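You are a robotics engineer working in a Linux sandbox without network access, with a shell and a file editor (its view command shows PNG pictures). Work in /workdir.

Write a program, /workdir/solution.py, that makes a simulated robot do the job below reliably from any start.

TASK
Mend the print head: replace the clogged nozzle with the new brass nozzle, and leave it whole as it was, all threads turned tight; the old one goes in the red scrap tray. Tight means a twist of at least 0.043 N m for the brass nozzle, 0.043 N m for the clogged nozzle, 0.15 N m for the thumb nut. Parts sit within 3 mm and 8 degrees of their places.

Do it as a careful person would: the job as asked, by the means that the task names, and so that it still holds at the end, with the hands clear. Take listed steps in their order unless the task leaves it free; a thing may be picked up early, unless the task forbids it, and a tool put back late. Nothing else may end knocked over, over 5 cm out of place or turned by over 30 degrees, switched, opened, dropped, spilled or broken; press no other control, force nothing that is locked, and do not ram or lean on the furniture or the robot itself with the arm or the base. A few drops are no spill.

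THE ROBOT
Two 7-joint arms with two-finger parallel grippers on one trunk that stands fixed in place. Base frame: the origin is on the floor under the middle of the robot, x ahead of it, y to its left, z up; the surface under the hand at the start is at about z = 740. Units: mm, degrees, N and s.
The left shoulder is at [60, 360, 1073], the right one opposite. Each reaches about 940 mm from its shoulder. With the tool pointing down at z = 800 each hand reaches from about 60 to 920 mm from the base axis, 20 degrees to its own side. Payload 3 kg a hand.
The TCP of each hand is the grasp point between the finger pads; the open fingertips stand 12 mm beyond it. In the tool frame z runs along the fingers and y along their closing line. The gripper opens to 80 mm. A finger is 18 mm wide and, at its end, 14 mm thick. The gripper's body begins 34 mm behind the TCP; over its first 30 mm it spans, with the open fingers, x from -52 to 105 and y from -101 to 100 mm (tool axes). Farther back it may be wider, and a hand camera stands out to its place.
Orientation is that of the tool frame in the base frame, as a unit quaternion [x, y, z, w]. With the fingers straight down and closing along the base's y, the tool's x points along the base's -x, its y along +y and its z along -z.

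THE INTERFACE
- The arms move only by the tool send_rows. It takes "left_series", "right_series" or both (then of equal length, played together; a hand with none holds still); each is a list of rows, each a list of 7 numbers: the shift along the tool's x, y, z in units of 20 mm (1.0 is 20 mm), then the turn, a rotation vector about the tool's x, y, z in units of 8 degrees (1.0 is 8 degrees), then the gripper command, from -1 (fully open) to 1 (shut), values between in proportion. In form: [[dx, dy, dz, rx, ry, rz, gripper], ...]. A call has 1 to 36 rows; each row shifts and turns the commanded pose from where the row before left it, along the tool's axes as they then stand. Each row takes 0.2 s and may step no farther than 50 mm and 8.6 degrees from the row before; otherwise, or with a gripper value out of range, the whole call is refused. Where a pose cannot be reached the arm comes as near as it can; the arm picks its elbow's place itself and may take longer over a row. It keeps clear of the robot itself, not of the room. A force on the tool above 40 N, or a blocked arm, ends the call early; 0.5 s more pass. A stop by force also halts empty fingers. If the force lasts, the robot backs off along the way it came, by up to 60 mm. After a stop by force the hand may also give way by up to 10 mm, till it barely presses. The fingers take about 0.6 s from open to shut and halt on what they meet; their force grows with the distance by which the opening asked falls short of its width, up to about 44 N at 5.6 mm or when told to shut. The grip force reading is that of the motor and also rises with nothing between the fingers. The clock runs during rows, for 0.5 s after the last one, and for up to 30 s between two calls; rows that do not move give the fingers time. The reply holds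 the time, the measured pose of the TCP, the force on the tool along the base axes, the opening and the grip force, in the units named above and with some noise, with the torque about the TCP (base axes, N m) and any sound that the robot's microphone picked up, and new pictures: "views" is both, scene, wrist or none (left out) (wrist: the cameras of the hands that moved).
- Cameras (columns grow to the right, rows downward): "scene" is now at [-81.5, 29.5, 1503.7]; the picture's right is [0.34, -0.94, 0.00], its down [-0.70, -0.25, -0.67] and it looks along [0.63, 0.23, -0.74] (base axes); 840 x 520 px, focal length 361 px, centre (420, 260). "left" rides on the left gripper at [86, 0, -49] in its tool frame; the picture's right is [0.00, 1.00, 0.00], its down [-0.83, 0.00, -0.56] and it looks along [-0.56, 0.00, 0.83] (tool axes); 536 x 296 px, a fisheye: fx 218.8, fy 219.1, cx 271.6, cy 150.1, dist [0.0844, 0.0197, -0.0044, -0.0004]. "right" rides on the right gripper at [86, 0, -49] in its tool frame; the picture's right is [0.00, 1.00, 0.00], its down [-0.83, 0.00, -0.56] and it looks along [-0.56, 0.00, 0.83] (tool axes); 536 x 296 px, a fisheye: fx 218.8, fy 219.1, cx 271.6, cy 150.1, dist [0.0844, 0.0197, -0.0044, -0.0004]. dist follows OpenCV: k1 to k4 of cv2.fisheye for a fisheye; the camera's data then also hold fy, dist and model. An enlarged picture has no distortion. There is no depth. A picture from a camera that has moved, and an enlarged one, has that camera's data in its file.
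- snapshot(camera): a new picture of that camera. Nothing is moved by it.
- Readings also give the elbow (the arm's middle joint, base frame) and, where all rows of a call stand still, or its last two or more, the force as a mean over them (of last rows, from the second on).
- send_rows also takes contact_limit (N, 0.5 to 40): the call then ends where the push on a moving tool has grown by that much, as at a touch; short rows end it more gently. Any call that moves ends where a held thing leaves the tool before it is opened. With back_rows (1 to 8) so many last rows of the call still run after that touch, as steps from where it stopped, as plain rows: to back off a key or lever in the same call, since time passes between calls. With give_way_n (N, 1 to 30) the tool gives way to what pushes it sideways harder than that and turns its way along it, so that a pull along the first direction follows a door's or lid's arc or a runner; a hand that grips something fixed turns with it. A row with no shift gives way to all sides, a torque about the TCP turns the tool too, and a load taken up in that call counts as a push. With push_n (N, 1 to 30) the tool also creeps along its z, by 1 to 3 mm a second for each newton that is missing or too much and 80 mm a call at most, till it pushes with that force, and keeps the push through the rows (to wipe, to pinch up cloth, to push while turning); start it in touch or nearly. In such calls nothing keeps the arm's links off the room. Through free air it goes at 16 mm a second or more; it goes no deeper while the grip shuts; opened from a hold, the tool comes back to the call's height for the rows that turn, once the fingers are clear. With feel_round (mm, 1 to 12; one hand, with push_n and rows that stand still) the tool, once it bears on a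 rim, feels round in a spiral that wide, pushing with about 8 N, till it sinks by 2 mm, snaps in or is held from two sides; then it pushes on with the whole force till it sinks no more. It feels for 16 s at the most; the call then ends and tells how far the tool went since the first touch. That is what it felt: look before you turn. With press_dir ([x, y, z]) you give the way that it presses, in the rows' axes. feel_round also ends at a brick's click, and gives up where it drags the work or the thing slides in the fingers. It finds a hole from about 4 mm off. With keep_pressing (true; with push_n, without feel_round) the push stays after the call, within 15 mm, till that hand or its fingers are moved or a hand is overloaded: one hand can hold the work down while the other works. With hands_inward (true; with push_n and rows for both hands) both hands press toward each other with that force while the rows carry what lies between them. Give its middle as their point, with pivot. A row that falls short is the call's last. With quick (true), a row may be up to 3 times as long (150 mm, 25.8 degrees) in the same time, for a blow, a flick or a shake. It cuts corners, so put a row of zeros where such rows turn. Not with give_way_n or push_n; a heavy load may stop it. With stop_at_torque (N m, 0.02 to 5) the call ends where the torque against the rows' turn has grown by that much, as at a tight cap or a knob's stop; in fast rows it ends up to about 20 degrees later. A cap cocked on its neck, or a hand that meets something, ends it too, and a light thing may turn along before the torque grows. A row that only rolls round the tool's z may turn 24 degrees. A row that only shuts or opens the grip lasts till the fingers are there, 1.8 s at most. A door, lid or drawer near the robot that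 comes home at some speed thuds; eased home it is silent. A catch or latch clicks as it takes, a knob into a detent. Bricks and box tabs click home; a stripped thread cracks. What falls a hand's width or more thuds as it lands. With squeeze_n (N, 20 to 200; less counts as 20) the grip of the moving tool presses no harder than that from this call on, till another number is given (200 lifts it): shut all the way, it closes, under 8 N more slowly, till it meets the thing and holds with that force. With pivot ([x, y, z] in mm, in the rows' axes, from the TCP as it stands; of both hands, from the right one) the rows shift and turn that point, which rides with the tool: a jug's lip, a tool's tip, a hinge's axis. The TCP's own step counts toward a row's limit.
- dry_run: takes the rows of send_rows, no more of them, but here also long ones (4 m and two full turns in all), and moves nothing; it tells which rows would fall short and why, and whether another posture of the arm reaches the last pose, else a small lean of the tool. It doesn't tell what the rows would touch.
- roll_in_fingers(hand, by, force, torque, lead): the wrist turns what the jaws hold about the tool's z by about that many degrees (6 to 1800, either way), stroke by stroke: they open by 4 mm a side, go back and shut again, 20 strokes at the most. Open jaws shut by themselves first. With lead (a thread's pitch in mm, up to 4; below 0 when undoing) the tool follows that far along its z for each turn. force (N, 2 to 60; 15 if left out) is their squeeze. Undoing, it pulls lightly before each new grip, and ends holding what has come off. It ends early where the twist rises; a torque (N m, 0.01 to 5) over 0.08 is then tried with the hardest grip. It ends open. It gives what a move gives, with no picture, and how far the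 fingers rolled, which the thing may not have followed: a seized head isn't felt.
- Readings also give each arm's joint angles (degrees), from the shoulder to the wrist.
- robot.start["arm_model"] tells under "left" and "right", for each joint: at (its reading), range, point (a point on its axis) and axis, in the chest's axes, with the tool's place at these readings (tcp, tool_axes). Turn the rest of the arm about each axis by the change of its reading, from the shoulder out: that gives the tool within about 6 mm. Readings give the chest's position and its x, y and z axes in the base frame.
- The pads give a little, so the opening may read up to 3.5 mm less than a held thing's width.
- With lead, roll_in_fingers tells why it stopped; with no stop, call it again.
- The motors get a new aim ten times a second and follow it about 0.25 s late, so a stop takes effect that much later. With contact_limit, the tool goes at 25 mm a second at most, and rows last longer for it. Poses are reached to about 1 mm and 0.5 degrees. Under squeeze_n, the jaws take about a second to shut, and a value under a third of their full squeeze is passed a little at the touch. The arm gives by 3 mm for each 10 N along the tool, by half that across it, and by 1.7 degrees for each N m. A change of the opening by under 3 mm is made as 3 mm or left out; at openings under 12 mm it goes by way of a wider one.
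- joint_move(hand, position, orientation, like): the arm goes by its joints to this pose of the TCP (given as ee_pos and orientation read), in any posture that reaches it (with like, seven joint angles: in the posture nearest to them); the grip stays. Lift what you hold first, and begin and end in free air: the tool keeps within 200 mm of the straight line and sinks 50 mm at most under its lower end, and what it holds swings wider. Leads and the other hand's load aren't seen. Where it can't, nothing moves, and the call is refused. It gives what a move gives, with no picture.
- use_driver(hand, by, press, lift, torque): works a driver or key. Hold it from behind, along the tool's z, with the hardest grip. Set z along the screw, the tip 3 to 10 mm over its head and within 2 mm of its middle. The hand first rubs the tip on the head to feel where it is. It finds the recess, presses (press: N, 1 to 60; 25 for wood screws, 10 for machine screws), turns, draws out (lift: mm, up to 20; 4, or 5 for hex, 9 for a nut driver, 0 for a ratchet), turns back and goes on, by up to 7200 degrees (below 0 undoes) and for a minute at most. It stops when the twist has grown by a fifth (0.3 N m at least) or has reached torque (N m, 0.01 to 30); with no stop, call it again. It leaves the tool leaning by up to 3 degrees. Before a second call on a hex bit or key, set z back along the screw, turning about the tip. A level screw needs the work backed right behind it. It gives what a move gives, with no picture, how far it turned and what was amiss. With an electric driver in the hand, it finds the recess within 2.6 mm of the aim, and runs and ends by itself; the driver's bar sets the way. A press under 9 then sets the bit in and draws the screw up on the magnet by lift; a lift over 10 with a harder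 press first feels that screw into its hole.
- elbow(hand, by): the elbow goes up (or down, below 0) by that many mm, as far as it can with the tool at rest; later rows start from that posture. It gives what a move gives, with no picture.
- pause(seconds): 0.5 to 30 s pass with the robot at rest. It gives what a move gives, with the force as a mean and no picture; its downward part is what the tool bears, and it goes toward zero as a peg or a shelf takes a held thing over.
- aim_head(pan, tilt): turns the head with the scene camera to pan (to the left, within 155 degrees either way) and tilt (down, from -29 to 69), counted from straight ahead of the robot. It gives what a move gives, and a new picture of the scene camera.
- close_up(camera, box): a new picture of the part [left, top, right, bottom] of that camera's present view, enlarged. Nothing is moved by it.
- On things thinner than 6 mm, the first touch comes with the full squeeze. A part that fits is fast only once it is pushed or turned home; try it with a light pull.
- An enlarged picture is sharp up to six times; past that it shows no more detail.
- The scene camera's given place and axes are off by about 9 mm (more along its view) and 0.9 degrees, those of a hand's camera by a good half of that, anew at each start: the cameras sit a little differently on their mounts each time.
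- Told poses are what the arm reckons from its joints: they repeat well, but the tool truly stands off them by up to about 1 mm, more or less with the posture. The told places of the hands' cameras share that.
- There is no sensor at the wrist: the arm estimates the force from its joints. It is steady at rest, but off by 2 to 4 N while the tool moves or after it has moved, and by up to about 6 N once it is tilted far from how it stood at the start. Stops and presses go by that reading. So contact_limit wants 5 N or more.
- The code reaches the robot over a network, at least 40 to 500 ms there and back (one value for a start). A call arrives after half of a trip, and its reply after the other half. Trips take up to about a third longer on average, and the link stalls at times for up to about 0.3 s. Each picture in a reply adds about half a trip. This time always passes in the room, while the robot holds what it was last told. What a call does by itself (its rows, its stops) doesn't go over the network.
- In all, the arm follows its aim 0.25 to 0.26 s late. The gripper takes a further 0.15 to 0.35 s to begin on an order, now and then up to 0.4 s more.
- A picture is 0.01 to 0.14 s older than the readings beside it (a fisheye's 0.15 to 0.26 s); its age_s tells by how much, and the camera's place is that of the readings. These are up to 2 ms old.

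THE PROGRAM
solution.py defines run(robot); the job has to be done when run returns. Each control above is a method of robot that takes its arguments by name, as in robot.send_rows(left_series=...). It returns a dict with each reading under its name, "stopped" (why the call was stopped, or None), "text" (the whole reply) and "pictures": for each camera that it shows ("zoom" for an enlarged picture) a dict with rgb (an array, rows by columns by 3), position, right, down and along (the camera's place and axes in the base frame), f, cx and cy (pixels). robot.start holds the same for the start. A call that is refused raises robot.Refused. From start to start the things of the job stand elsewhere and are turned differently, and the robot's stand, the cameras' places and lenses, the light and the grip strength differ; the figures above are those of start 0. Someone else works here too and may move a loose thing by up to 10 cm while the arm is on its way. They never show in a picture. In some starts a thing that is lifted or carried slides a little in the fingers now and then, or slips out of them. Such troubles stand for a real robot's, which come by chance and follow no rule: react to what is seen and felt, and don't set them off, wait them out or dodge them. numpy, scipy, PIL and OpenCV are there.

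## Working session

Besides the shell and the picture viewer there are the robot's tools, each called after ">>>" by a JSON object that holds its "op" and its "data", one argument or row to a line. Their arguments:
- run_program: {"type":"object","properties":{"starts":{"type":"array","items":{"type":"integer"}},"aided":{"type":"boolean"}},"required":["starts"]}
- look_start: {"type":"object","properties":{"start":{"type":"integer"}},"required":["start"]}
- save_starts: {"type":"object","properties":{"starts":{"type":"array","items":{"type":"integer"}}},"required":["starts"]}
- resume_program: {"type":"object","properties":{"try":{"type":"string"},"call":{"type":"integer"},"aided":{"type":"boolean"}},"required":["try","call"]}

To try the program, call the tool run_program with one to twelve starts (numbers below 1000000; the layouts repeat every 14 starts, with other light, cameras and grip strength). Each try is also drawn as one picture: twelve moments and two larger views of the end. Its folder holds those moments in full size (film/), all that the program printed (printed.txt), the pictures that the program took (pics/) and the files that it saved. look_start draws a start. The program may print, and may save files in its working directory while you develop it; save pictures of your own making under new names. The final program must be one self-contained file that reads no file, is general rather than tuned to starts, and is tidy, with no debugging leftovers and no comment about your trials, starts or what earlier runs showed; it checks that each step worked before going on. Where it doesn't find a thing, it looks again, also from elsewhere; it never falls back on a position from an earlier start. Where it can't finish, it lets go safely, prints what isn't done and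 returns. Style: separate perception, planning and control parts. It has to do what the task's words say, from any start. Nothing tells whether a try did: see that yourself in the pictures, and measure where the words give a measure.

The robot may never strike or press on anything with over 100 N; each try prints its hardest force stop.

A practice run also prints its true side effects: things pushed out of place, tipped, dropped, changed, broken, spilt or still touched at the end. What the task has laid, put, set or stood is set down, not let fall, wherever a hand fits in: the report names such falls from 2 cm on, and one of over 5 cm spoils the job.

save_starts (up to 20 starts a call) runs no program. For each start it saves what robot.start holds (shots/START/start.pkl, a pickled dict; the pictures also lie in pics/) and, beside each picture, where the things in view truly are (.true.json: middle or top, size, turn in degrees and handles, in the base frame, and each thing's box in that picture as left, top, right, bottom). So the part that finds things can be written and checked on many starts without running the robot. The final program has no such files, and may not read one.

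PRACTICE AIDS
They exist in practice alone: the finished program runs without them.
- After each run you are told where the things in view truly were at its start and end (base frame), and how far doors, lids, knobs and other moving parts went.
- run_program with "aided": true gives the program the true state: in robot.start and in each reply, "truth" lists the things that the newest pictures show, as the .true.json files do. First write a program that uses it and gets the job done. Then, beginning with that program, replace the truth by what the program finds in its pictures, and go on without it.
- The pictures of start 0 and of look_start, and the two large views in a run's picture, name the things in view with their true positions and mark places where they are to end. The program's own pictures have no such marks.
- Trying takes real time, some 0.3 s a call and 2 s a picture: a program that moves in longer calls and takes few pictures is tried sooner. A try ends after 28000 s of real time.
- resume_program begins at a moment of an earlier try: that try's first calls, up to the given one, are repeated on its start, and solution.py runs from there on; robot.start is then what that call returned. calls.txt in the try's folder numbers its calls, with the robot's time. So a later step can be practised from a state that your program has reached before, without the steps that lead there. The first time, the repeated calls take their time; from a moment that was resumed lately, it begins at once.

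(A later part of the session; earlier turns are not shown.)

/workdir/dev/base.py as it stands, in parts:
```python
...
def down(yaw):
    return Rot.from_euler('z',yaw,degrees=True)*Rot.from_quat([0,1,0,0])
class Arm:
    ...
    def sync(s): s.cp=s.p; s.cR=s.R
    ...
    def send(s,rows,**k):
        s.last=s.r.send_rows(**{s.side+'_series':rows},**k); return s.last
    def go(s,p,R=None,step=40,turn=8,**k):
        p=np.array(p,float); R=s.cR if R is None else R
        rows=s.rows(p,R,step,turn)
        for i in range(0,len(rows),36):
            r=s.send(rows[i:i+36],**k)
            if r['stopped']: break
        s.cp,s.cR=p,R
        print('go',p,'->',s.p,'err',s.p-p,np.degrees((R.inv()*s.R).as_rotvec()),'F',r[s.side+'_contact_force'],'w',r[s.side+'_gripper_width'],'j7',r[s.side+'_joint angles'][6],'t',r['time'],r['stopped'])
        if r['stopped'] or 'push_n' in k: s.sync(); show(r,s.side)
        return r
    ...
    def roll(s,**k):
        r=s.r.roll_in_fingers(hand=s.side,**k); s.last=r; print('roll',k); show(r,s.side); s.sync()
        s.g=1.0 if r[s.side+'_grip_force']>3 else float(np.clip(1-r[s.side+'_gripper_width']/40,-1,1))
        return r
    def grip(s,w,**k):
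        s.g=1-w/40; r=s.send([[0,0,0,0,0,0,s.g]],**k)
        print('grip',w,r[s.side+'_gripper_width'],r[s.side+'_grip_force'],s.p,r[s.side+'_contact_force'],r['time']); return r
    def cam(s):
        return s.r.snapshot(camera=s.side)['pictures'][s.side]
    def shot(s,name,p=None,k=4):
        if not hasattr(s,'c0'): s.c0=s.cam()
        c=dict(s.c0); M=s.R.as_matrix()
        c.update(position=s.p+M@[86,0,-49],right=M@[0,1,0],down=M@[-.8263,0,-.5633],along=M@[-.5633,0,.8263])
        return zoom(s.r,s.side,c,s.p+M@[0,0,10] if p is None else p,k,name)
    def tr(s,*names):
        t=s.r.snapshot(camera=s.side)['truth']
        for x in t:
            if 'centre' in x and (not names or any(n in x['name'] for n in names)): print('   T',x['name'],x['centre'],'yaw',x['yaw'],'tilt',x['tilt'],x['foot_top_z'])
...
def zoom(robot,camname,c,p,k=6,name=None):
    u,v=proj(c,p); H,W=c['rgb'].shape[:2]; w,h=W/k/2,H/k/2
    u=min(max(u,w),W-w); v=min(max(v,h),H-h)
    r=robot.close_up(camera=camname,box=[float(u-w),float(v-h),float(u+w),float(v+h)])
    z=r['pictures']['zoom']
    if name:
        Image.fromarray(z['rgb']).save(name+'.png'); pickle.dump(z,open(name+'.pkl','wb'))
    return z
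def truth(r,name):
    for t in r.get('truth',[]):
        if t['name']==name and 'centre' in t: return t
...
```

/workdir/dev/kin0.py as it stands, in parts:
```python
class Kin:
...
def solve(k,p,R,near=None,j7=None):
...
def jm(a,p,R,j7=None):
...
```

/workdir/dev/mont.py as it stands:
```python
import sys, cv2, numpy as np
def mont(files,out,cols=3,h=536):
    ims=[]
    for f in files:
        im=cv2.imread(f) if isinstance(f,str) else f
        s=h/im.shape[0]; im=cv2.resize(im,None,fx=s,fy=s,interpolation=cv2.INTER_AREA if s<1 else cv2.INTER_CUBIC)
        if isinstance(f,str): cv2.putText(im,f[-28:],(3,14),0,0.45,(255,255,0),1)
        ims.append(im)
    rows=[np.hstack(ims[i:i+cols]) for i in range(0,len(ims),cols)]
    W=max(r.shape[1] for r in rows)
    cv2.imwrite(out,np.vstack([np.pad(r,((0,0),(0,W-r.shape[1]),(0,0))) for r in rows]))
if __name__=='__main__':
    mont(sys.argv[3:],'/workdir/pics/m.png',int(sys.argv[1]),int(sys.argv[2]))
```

View /workdir/pics/m.png

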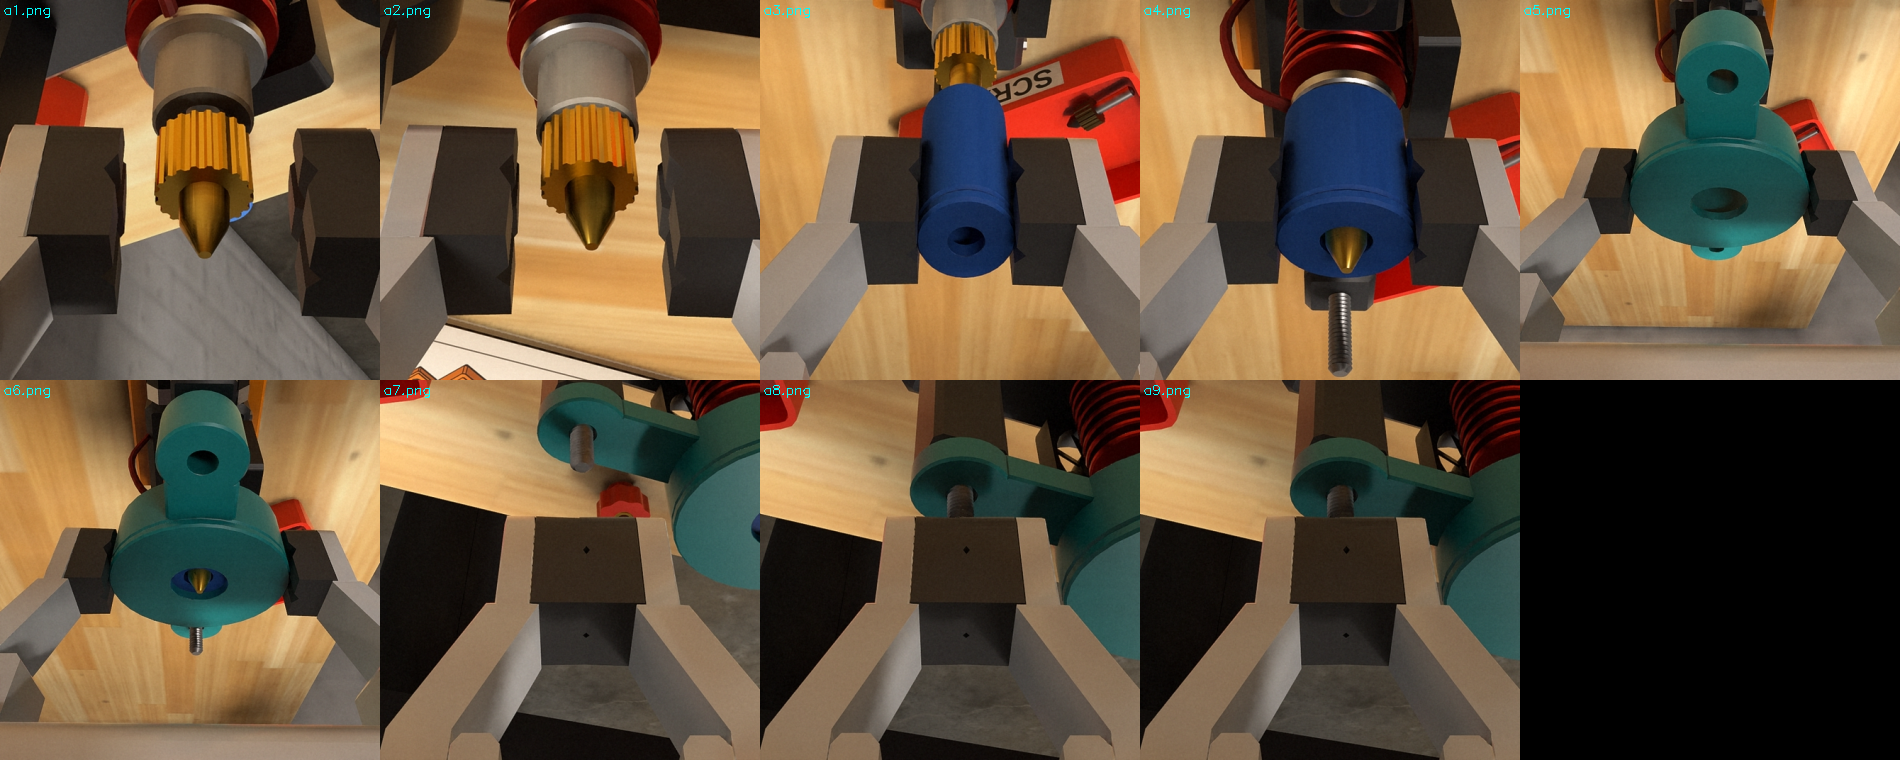

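```bash
cd /workdir; awk '$2>630 && $2<645' runs/011_start6/calls.txt; sed -i "s/if r\['stopped'\] or 'push_n' in k: s.sync(); show(r,s.side)/if 'heard' in r: print('   HEARD',r['heard'])\n        if r['stopped'] or 'push_n' in k: s.sync()/" dev/base.py; sed -i "s/'t',r\['time'\],r\['stopped'\])/'t',r['time'],(r['stopped'] or '')[:70])/" dev/base.py
cat > dev/e9.py <<'EOF'
def press(a,n):
    r=a.send([[0,0,0,0,0,0,a.g]]*6,push_n=n); a.sync(); print('press',n,a.p,r[a.side+'_contact_force'],r.get(a.side+'_mean force'),r.get('heard'),r['stopped'],r[a.side+'_gripper_width'],r['time'])
def run(robot):
    a=Arm(robot,'right')
    for n in (5,8,12,16,20): press(a,n)
    a.tr('sock')
    a.grip(40); a.go([680,0,900]); a.tr('sock'); a.grip(70)
    a.go([540,-130,900]); a.go([540,-130,780]); a.go([540,-130,756],step=5,contact_limit=8); a.grip(0,squeeze_n=200)
    a.go([540,-130,900]); a.go([680,0,900]); a.go([680,0,874]); a.shot('a5',k=2.5); a.tr('duct')
    a.go([680,0,848],step=2,contact_limit=6); a.tr('duct'); a.shot('a6',k=2.5)
    for n in (5,8,12,16,20,25): press(a,n)
    a.tr('duct')
    a.grip(70); a.go([680,0,900]); a.tr('duct'); a.grip(40)
    a.go([560,-21,900],down(0)); a.go([560,-21,790]); a.go([560,-21,762.5],step=5,contact_limit=8); a.grip(0,squeeze_n=20)
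    a.go([560,-21,900]); jm(a,[680,48,900],down(200),j7=-150); a.go([680,48,882]); a.shot('a7',k=4); a.tr('nut')
    a.go([680,48,862],step=1,contact_limit=5); a.tr('nut'); a.shot('a8',k=4)
    for i in range(5):
        r=a.roll(by=1800,force=20,lead=0.8,torque=0.2); a.tr('nut')
        if r['stopped']: break
    a.shot('a9',k=4)
    r=a.roll(by=90,force=20,lead=0.8,torque=0.25); a.tr('nut')
    a.go(a.p+[0,0,50])
EOF
cat dev/base.py dev/kin0.py dev/e9.py > solution.py
```

```text
200 630.8 s send_rows
201 632.1 s send_rows
202 633.5 s send_rows
203 634.4 s send_rows
204 634.5 s close_up
205 634.8 s snapshot
206 639.1 s send_rows
207 639.1 s snapshot
208 639.3 s close_up
209 640.6 s send_rows
210 641.6 s send_rows
211 641.7 s snapshot
212 642.9 s send_rows
213 644.7 s send_rows
```

>>> {"op": "resume_program", "data": {
  "try": "011_start6",
  "call": 208,
  "aided": true
}}

```text
start 6: the program ran to its end; ended at 939 s after 57 calls; force stops 0; side effects: none; picture: runs/012_start6/film.png
truly, at the start (base frame, mm): fan duct middle [680.0, 3.0, 846.0], turned -90.0 degrees; brass nozzle middle [614.0, -118.0, 746.0], turned -22.0 degrees; silicone sock middle [680.0, 0.0, 840.0], turned -90.0 degrees; thumb nut middle [680.0, 48.0, 852.0], turned -90.0 degrees; red scrap tray top [638.0, 150.0, 744.0], turned 29.0 degrees; red scrap tray middle [638.0, 150.0, 751.0], turned 29.0 degrees
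truly, at the end (base frame, mm): fan duct middle [680.0, 3.0, 846.0], turned -89.0 degrees; brass nozzle middle [680.0, 0.0, 839.0], turned 180.0 degrees; silicone sock middle [680.0, 0.0, 840.0], turned -102.0 degrees; thumb nut middle [680.0, 48.0, 852.0], turned 54.0 degrees; clogged nozzle middle [612.0, 120.0, 751.0], turned -47.0 degrees; red scrap tray top [637.0, 150.0, 744.0], turned 29.0 degrees; red scrap tray middle [637.0, 150.0, 751.0], turned 29.0 degrees; leaflet middle [1028.0, -26.0, 873.0], turned -108.0 degrees
 -0.4] [-0.    0.11  0.  ] F [1.3, -0.8, -0.1] w 24.6 j7 33.1 t 692.9 
jm [680.  48. 900.] -> [679.9  48.1 899.7] [-0.02  0.11 -0.04] q [  28.   46.    8.   76.   -7.   59. -163.] [26.1, 45.9, 10.1, 75.8, -8.5, 58.9, -162.5] dt 5.4 None w 24.6
go [680.  48. 882.] -> [680.3  48.3 882.6] err [0.3 0.3 0.6] [-0.04  0.23 -0.04] F [0.0, -0.1, 1.8] w 24.6 j7 -162.3 t 699.1 
   T thumb nut [679.0, 47.0, 878.0] yaw 7.0 tilt 0 [869.0, 886.0]
go [680.  48. 862.] -> [680.1  47.9 867.3] err [ 0.1 -0.1  5.3] [-0.02  0.11 -0.04] F [1.1, 0.2, 2.9] w 24.6 j7 -162.1 t 703.7 stopped in row 18 (right hand): the force on the tool changed by as mu
   T thumb nut [679.0, 47.0, 863.0] yaw 7.0 tilt 0 [854.0, 871.0]
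roll {'by': 1800, 'force': 20, 'lead': 0.8, 'torque': 0.2}
   | time: 771.6 | ee_pos: [680.1, 48.3, 867.0] | orientation: [0.713, 0.701, -0.001, -0.009] | contact_force: [0.6, -0.1, 0.3] | wrist_torque: [0.0, 0.11, 0.02] | gripper_width: 58.6 | grip_force: 0.1 | stops so far: 1, the hardest at 40 N | fingers rolled: 1010.0 | strokes: 6
   T thumb nut [680.0, 48.0, 856.0] yaw 77.0 tilt 0 [847.0, 864.0]
roll {'by': 1800, 'force': 20, 'lead': 0.8, 'torque': 0.2}
   | time: 847.5 | ee_pos: [680.2, 48.8, 867.7] | orientation: [0.648, 0.762, -0.002, -0.008] | contact_force: [2.5, 0.0, 0.6] | wrist_torque: [0.0, 0.35, -0.06] | gripper_width: 80.0 | grip_force: 0.0 | stops so far: 1, the hardest at 40 N | fingers rolled: 710.0 | strokes: 6
   T thumb nut [680.0, 48.0, 854.0] yaw 87.0 tilt 0 [846.0, 863.0]
roll {'by': 1800, 'force': 20, 'lead': 0.8, 'torque': 0.2}
   | time: 927.1 | ee_pos: [680.5, 47.9, 868.1] | orientation: [0.874, -0.486, -0.015, 0.0] | contact_force: [1.2, -0.9, 0.1] | wrist_torque: [0.08, 0.13, -0.02] | gripper_width: 38.6 | grip_force: 0.1 | stops so far: 1, the hardest at 40 N | fingers rolled: 750.0 | strokes: 8 | stopped: the twist at the wrist rose to the torque asked for
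   T thumb nut [680.0, 48.0, 852.0] yaw 55.0 tilt 0 [844.0, 861.0]
roll {'by': 90, 'force': 20, 'lead': 0.8, 'torque': 0.25}
   | time: 937.7 | ee_pos: [680.1, 48.1, 868.3] | orientation: [-0.275, 0.961, 0.012, -0.012] | contact_force: [0.0, -1.2, 0.4] | wrist_torque: [0.24, -0.05, 0.02] | gripper_width: 38.3 | grip_force: 0.0 | stops so far: 1, the hardest at 40 N | fingers rolled: 90.0 | strokes: 2
   T thumb nut [680.0, 48.0, 852.0] yaw 54.0 tilt 0 [844.0, 861.0]
go [680.1  48.1 918.3] -> [679.7  47.5 918.1] err [-0.4 -0.6 -0.2] [0. 0. 0.] F [0.9, 0.0, -1.1] w 38.3 j7 3.7 t 938.8
```

```bash
cd /workdir/runs/012_start6; cat printed.txt | grep -vE '^(left|right_|chest|head|go .* $)' | sed 's/| ee_pos/| p/; s/orientation: [^|]*| //; s/stops so far[^|]*| //; s/; the commanded pose now lies.*//' | cut -c1-410 | head -28; tail -2 calls.txt; rm ../../pics/m.png;  python3 ../../dev/mont.py 5 380 a?.png
```

```text
press 5 [680.6   0.5 851.7] [1.0, -0.2, 5.0] [0.94, -0.17, 4.78] None None 21.5 642.1
press 8 [680.7   0.7 851.6] [-0.4, -0.9, 8.3] [-0.29, -0.88, 7.9] None None 21.5 643.9
press 12 [680.6   0.7 851.6] [0.8, 0.2, 10.9] [-0.16, -0.9, 11.12] None None 21.5 645.7
press 16 [680.7   0.8 851.5] [-4.0, -1.7, 17.0] [-2.47, -1.57, 15.7] None None 21.5 647.4
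press 20 [680.2   0.4 850.3] [-6.8, -5.4, 21.2] [-4.23, -3.26, 19.55] snap None 21.5 649.2
   T silicone sock [680.0, 0.0, 840.0] yaw -102.0 tilt 0 [828.0, 852.0]
grip 40 39.7 0.0 [680.1   0.4 850.1] [1.5, -0.6, 2.8] 651.0
   T silicone sock [680.0, 0.0, 840.0] yaw -102.0 tilt 0 [828.0, 852.0]
grip 70 69.6 0.1 [679.9  -0.4 891. ] [1.4, -1.3, 0.4] 653.5
go [ 540. -130.  756.] -> [ 540.4 -130.5  752.7] err [ 0.4 -0.5 -3.3] [-0.24  0.41 -0.  ] F [1.1, -0.6, 0.6] w 69.6 j7 -56.9 t 658.0 stopped in row 5 (right hand): the force on the tool changed by as muc
grip 0 49.0 45.0 [ 539.9 -130.6  752.8] [1.4, -0.6, 0.3] 660.5
   T fan duct [679.0, 3.0, 870.0] yaw -90.0 tilt 0 [862.0, 878.0]
   T fan duct [680.0, 3.0, 846.0] yaw -90.0 tilt 0 [838.0, 855.0]
press 5 [679.7  -0.7 851.1] [3.8, -1.7, 5.7] [3.85, -1.68, 5.23] None None 49.0 670.1
press 8 [679.7  -0.7 851.1] [2.3, -2.7, 9.1] [2.83, -2.35, 7.66] None None 49.0 671.9
press 12 [679.7  -0.7 851.1] [1.4, -3.2, 10.9] [1.38, -3.27, 11.09] None None 49.0 673.7
press 16 [679.8  -0.7 851.1] [-0.7, -4.7, 16.1] [-0.54, -4.5, 15.53] None None 49.0 675.5
press 20 [679.8  -0.6 851.1] [-2.2, -5.5, 19.7] [-2.0, -5.43, 19.06] None None 49.0 677.3
press 25 [679.9  -0.6 851. ] [-4.6, -7.1, 24.9] [-4.44, -7.01, 24.43] None None 49.0 679.0
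   T fan duct [680.0, 3.0, 846.0] yaw -90.0 tilt 0 [838.0, 855.0]
grip 70 69.9 0.0 [679.8  -0.6 851. ] [0.8, 0.0, 1.0] 681.2
   T fan duct [680.0, 3.0, 846.0] yaw -90.0 tilt 0 [838.0, 855.0]
grip 40 40.0 0.0 [679.6   0.4 887.3] [1.9, -0.4, 0.2] 683.5
go [560.  -21.  762.5] -> [558.5 -21.6 752.8] err [-1.5 -0.6 -9.7] [-0.11  0.23 -0.11] F [0.5, -0.9, 2.6] w 40.0 j7 32.4 t 689.7 stopped in row 6 (right hand): the force on the tool changed by as muc
grip 0 24.6 17.6 [559.2 -20.9 752.8] [0.0, -0.5, 0.7] 691.5
jm [680.  48. 900.] -> [679.9  48.1 899.7] [-0.02  0.11 -0.04] q [  28.   46.    8.   76.   -7.   59. -163.] [26.1, 45.9, 10.1, 75.8, -8.5, 58.9, -162.5] dt 5.4 None w 24.6
   T thumb nut [679.0, 47.0, 878.0] yaw 7.0 tilt 0 [869.0, 886.0]
go [680.  48. 862.] -> [680.1  47.9 867.3] err [ 0.1 -0.1  5.3] [-0.02  0.11 -0.04] F [1.1, 0.2, 2.9] w 24.6 j7 -162.1 t 703.7 stopped in row 18 (right hand): the force on the tool changed by as mu
264 937.8 s snapshot
265 938.8 s send_rows
```

View /workdir/pics/m.png

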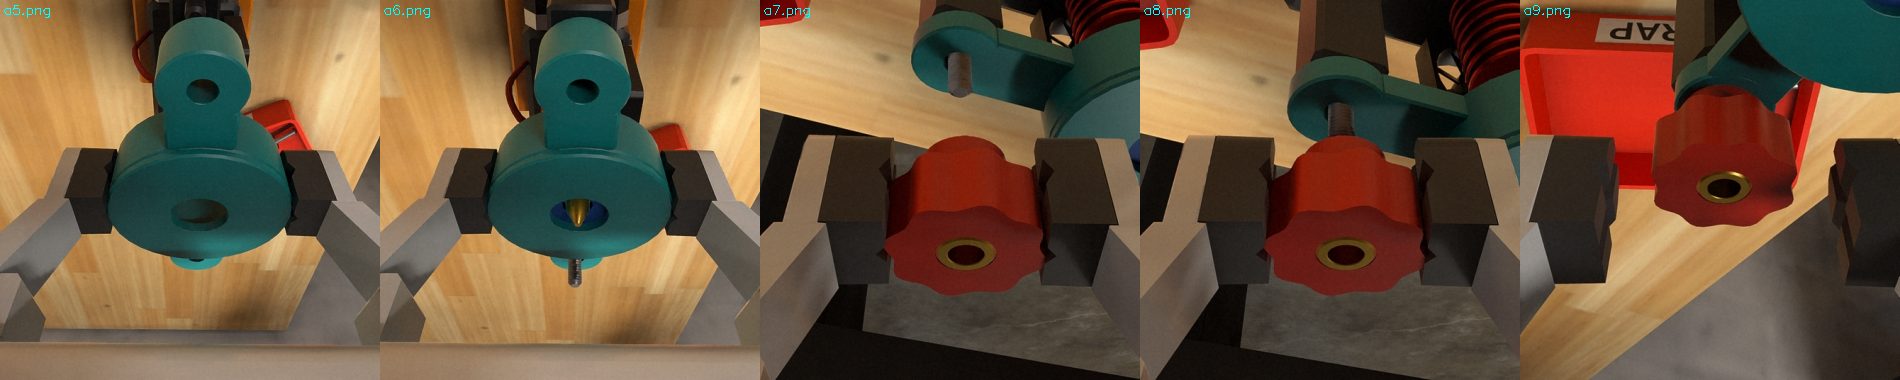

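```bash
cd /workdir; cat > dev/t3.py <<'EOF'
exec(open('dev/base.py').read())
np.set_printoptions(precision=4)
for s in range(14):
    st=pickle.load(open(f'shots/{s}/start.pkl','rb'))
    for side in ('left','right'):
        c=st['pictures'][side]; R=Rot.from_quat(st[side+'_orientation'])
        print(s,side,R.inv().apply(c['position']-st[side+'_ee_pos']).round(1),R.inv().apply(c['along']).round(3),c['f'],c['cx'],c['cy'],c['rgb'].shape,st['head pan, tilt'] if side=='left' else st['pictures']['scene']['rgb'].shape)
EOF
python3 dev/t3.py
cat > dev/e10.py <<'EOF'
def T(robot,name):
    return truth(robot.start,name)
def run(robot):
    arms={s:Arm(robot,s) for s in ('left','right')}
    D=np.array(T(robot,'fan duct')['centre']); yw=np.radians(T(robot,'fan duct')['yaw']); u=-np.array([np.cos(yw),np.sin(yw),0]); H=D-3*u; H[2]=855
    face=np.degrees(yw)+90
    for s,a in arms.items():
        a.go([330,330 if s=='left' else -330,1100],down(0))
    out={}
    def keep(n,z): out[n]=z; Image.fromarray(z['rgb']).save(n+'.png')
    sc=robot.snapshot(camera='scene')['pictures']['scene']; keep('scene0',sc)
    d=H-sc['position']-[0,0,100]
    r=robot.aim_head(pan=float(np.degrees(np.arctan2(d[1],d[0]))),tilt=float(np.degrees(np.arctan2(-d[2],np.hypot(d[0],d[1]))))); sc=r['pictures']['scene']; keep('scene1',sc)
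    tr={t['name']:t for t in r['truth']+robot.start['truth'] if 'centre' in t}
    keep('scene2',zoom(robot,'scene',sc,H-[0,0,80],2))
    keep('scene4',zoom(robot,'scene',sc,H-[0,0,100],3.5))
    side='left' if H[1]>-20 else 'right'; a=arms[side]
    def mv(p,yaw):
        R=down(yaw); k=Kin(robot.start,side)
        if solve(k,p,R) is None: print('unreachable',p,yaw); return False
        jm(a,p,R); return True
    f=np.array([np.cos(np.radians(face)),np.sin(np.radians(face)),0])
    mv(H-f*60+[0,0,170],face); keep('over_raw',a.cam()); keep('over',a.shot(None,H-[0,0,60],1.5)); keep('over3',a.shot(None,H,3))
    keep('fing80',a.shot(None,a.p,2)); a.grip(20); keep('fing20',a.shot(None,a.p,3.5)); a.grip(80)
    for i,dy in enumerate((-90,0,90,180)):
        if mv(H+[0,0,55],face+dy): keep(f'duct{i}',a.shot(None,H,2.6)); out[f'duct{i}']['tool']=(a.p,a.R.as_quat())
    for name in ('brass nozzle','red scrap tray'):
        if name not in tr: print('no',name); continue
        N=np.array(tr[name]['centre'])
        side='left' if np.hypot(N[0]-60,N[1]-360)<np.hypot(N[0]-60,N[1]+360)+(60 if side=='left' else -60) else 'right'
        if arms[side] is not a:
            jm(a,[330,330 if a.side=='left' else -330,1100],down(0)); a=arms[side]
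        S=np.array([60,360 if side=='left' else -360,0]); v=N-S; v[2]=0; dist=np.linalg.norm(v); v/=dist
        P=N-v*max(0,dist-770); P[2]=900
        for i,dy in enumerate((0,100) if name[0]=='b' else (0,)):
            if mv(P,face+dy*(1 if side=='right' else -1)):
                keep(f'{name[0]}{i}w',a.shot(None,N,2))
                if name[0]=='b': keep(f'{name[0]}{i}',a.shot(None,N,5))
    out['truth']=tr; out['H']=H; out['face']=face
    pickle.dump(out,open('data.pkl','wb'))
EOF
cat dev/base.py dev/kin0.py dev/e10.py > solution.py
```

```text
0 left [ 86.    0.  -48.2] [-0.563 -0.     0.826] 218.8 271.6 150.1 (296, 536, 3) [19.7, 47.8]
0 right [ 85.5   0.7 -48.2] [-0.563 -0.     0.826] 218.8 271.6 150.1 (296, 536, 3) (520, 840, 3)
1 left [ 86.1   0.1 -48.3] [-0.561 -0.     0.828] 218.8 271.6 150.1 (296, 536, 3) [2.1, 45.2]
1 right [ 85.2  -0.1 -48.2] [-0.562 -0.001  0.827] 218.8 271.6 150.1 (296, 536, 3) (520, 840, 3)
2 left [ 85.9   0.1 -48.2] [-0.561 -0.001  0.828] 218.8 271.6 150.1 (296, 536, 3) [14.0, 44.7]
2 right [ 85.1   0.4 -47.9] [-0.561 -0.001  0.828] 218.8 271.6 150.1 (296, 536, 3) (520, 840, 3)
3 left [ 86.   -0.1 -48. ] [-0.563 -0.001  0.826] 218.8 271.6 150.1 (296, 536, 3) [-13.4, 41.7]
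3 right [ 86.7  -0.8 -48.1] [-0.563 -0.001  0.827] 218.8 271.6 150.1 (296, 536, 3) (520, 840, 3)
4 left [ 85.7   0.1 -48.1] [-0.562 -0.001  0.827] 218.8 271.6 150.1 (296, 536, 3) [-4.0, 40.0]
4 right [ 85.1   0.6 -48.2] [-0.562 -0.002  0.827] 218.8 271.6 150.1 (296, 536, 3) (520, 840, 3)
5 left [ 85.7  -0.1 -48.2] [-0.562  0.     0.827] 218.8 271.6 150.1 (296, 536, 3) [11.5, 40.9]
5 right [ 86.4  -0.8 -47.8] [-0.562 -0.001  0.827] 218.8 271.6 150.1 (296, 536, 3) (520, 840, 3)
6 left [ 85.7   0.1 -48.3] [-0.562  0.002  0.827] 218.8 271.6 150.1 (296, 536, 3) [2.1, 44.2]
6 right [ 85.   -0.1 -48. ] [-0.562  0.001  0.827] 218.8 271.6 150.1 (296, 536, 3) (520, 840, 3)
7 left [ 85.8  -0.3 -48.6] [-0.562 -0.001  0.827] 218.8 271.6 150.1 (296, 536, 3) [2.3, 43.1]
7 right [ 85.4  -0.3 -48.1] [-0.562 -0.001  0.827] 218.8 271.6 150.1 (296, 536, 3) (520, 840, 3)
8 left [ 86.2   0.1 -48.3] [-0.561  0.001  0.828] 218.8 271.6 150.1 (296, 536, 3) [4.2, 43.8]
8 right [ 86.6   0.4 -48.1] [-0.562  0.001  0.827] 218.8 271.6 150.1 (296, 536, 3) (520, 840, 3)
9 left [ 86.    0.3 -48.2] [-0.562  0.001  0.827] 218.8 271.6 150.1 (296, 536, 3) [12.3, 41.6]
9 right [ 86.5   1.1 -47.8] [-0.563  0.001  0.827] 218.8 271.6 150.1 (296, 536, 3) (520, 840, 3)
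10 left [ 86.   -0.  -47.8] [-0.563  0.001  0.826] 218.8 271.6 150.1 (296, 536, 3) [6.1, 41.1]
10 right [ 86.9   0.3 -47.9] [-0.563  0.001  0.827] 218.8 271.6 150.1 (296, 536, 3) (520, 840, 3)
11 left [ 86.    0.  -48.1] [-0.563 -0.     0.827] 218.8 271.6 150.1 (296, 536, 3) [47.6, 35.6]
11 right [ 88.5  -0.9 -47.1] [-0.563  0.     0.827] 218.8 271.6 150.1 (296, 536, 3) (520, 840, 3)
12 left [ 85.9   0.3 -47.8] [-0.563 -0.002  0.826] 218.8 271.6 150.1 (296, 536, 3) [7.2, 43.3]
12 right [ 84.8   0.2 -48. ] [-0.563 -0.001  0.826] 218.8 271.6 150.1 (296, 536, 3) (520, 840, 3)
13 left [ 86.    0.  -48.3] [-0.562 -0.     0.827] 218.8 271.6 150.1 (296, 536, 3) [1.6, 43.9]
13 right [ 85.1   0.  -48.5] [-0.562  0.     0.827] 218.8 271.6 150.1 (296, 536, 3) (520, 840, 3)
```

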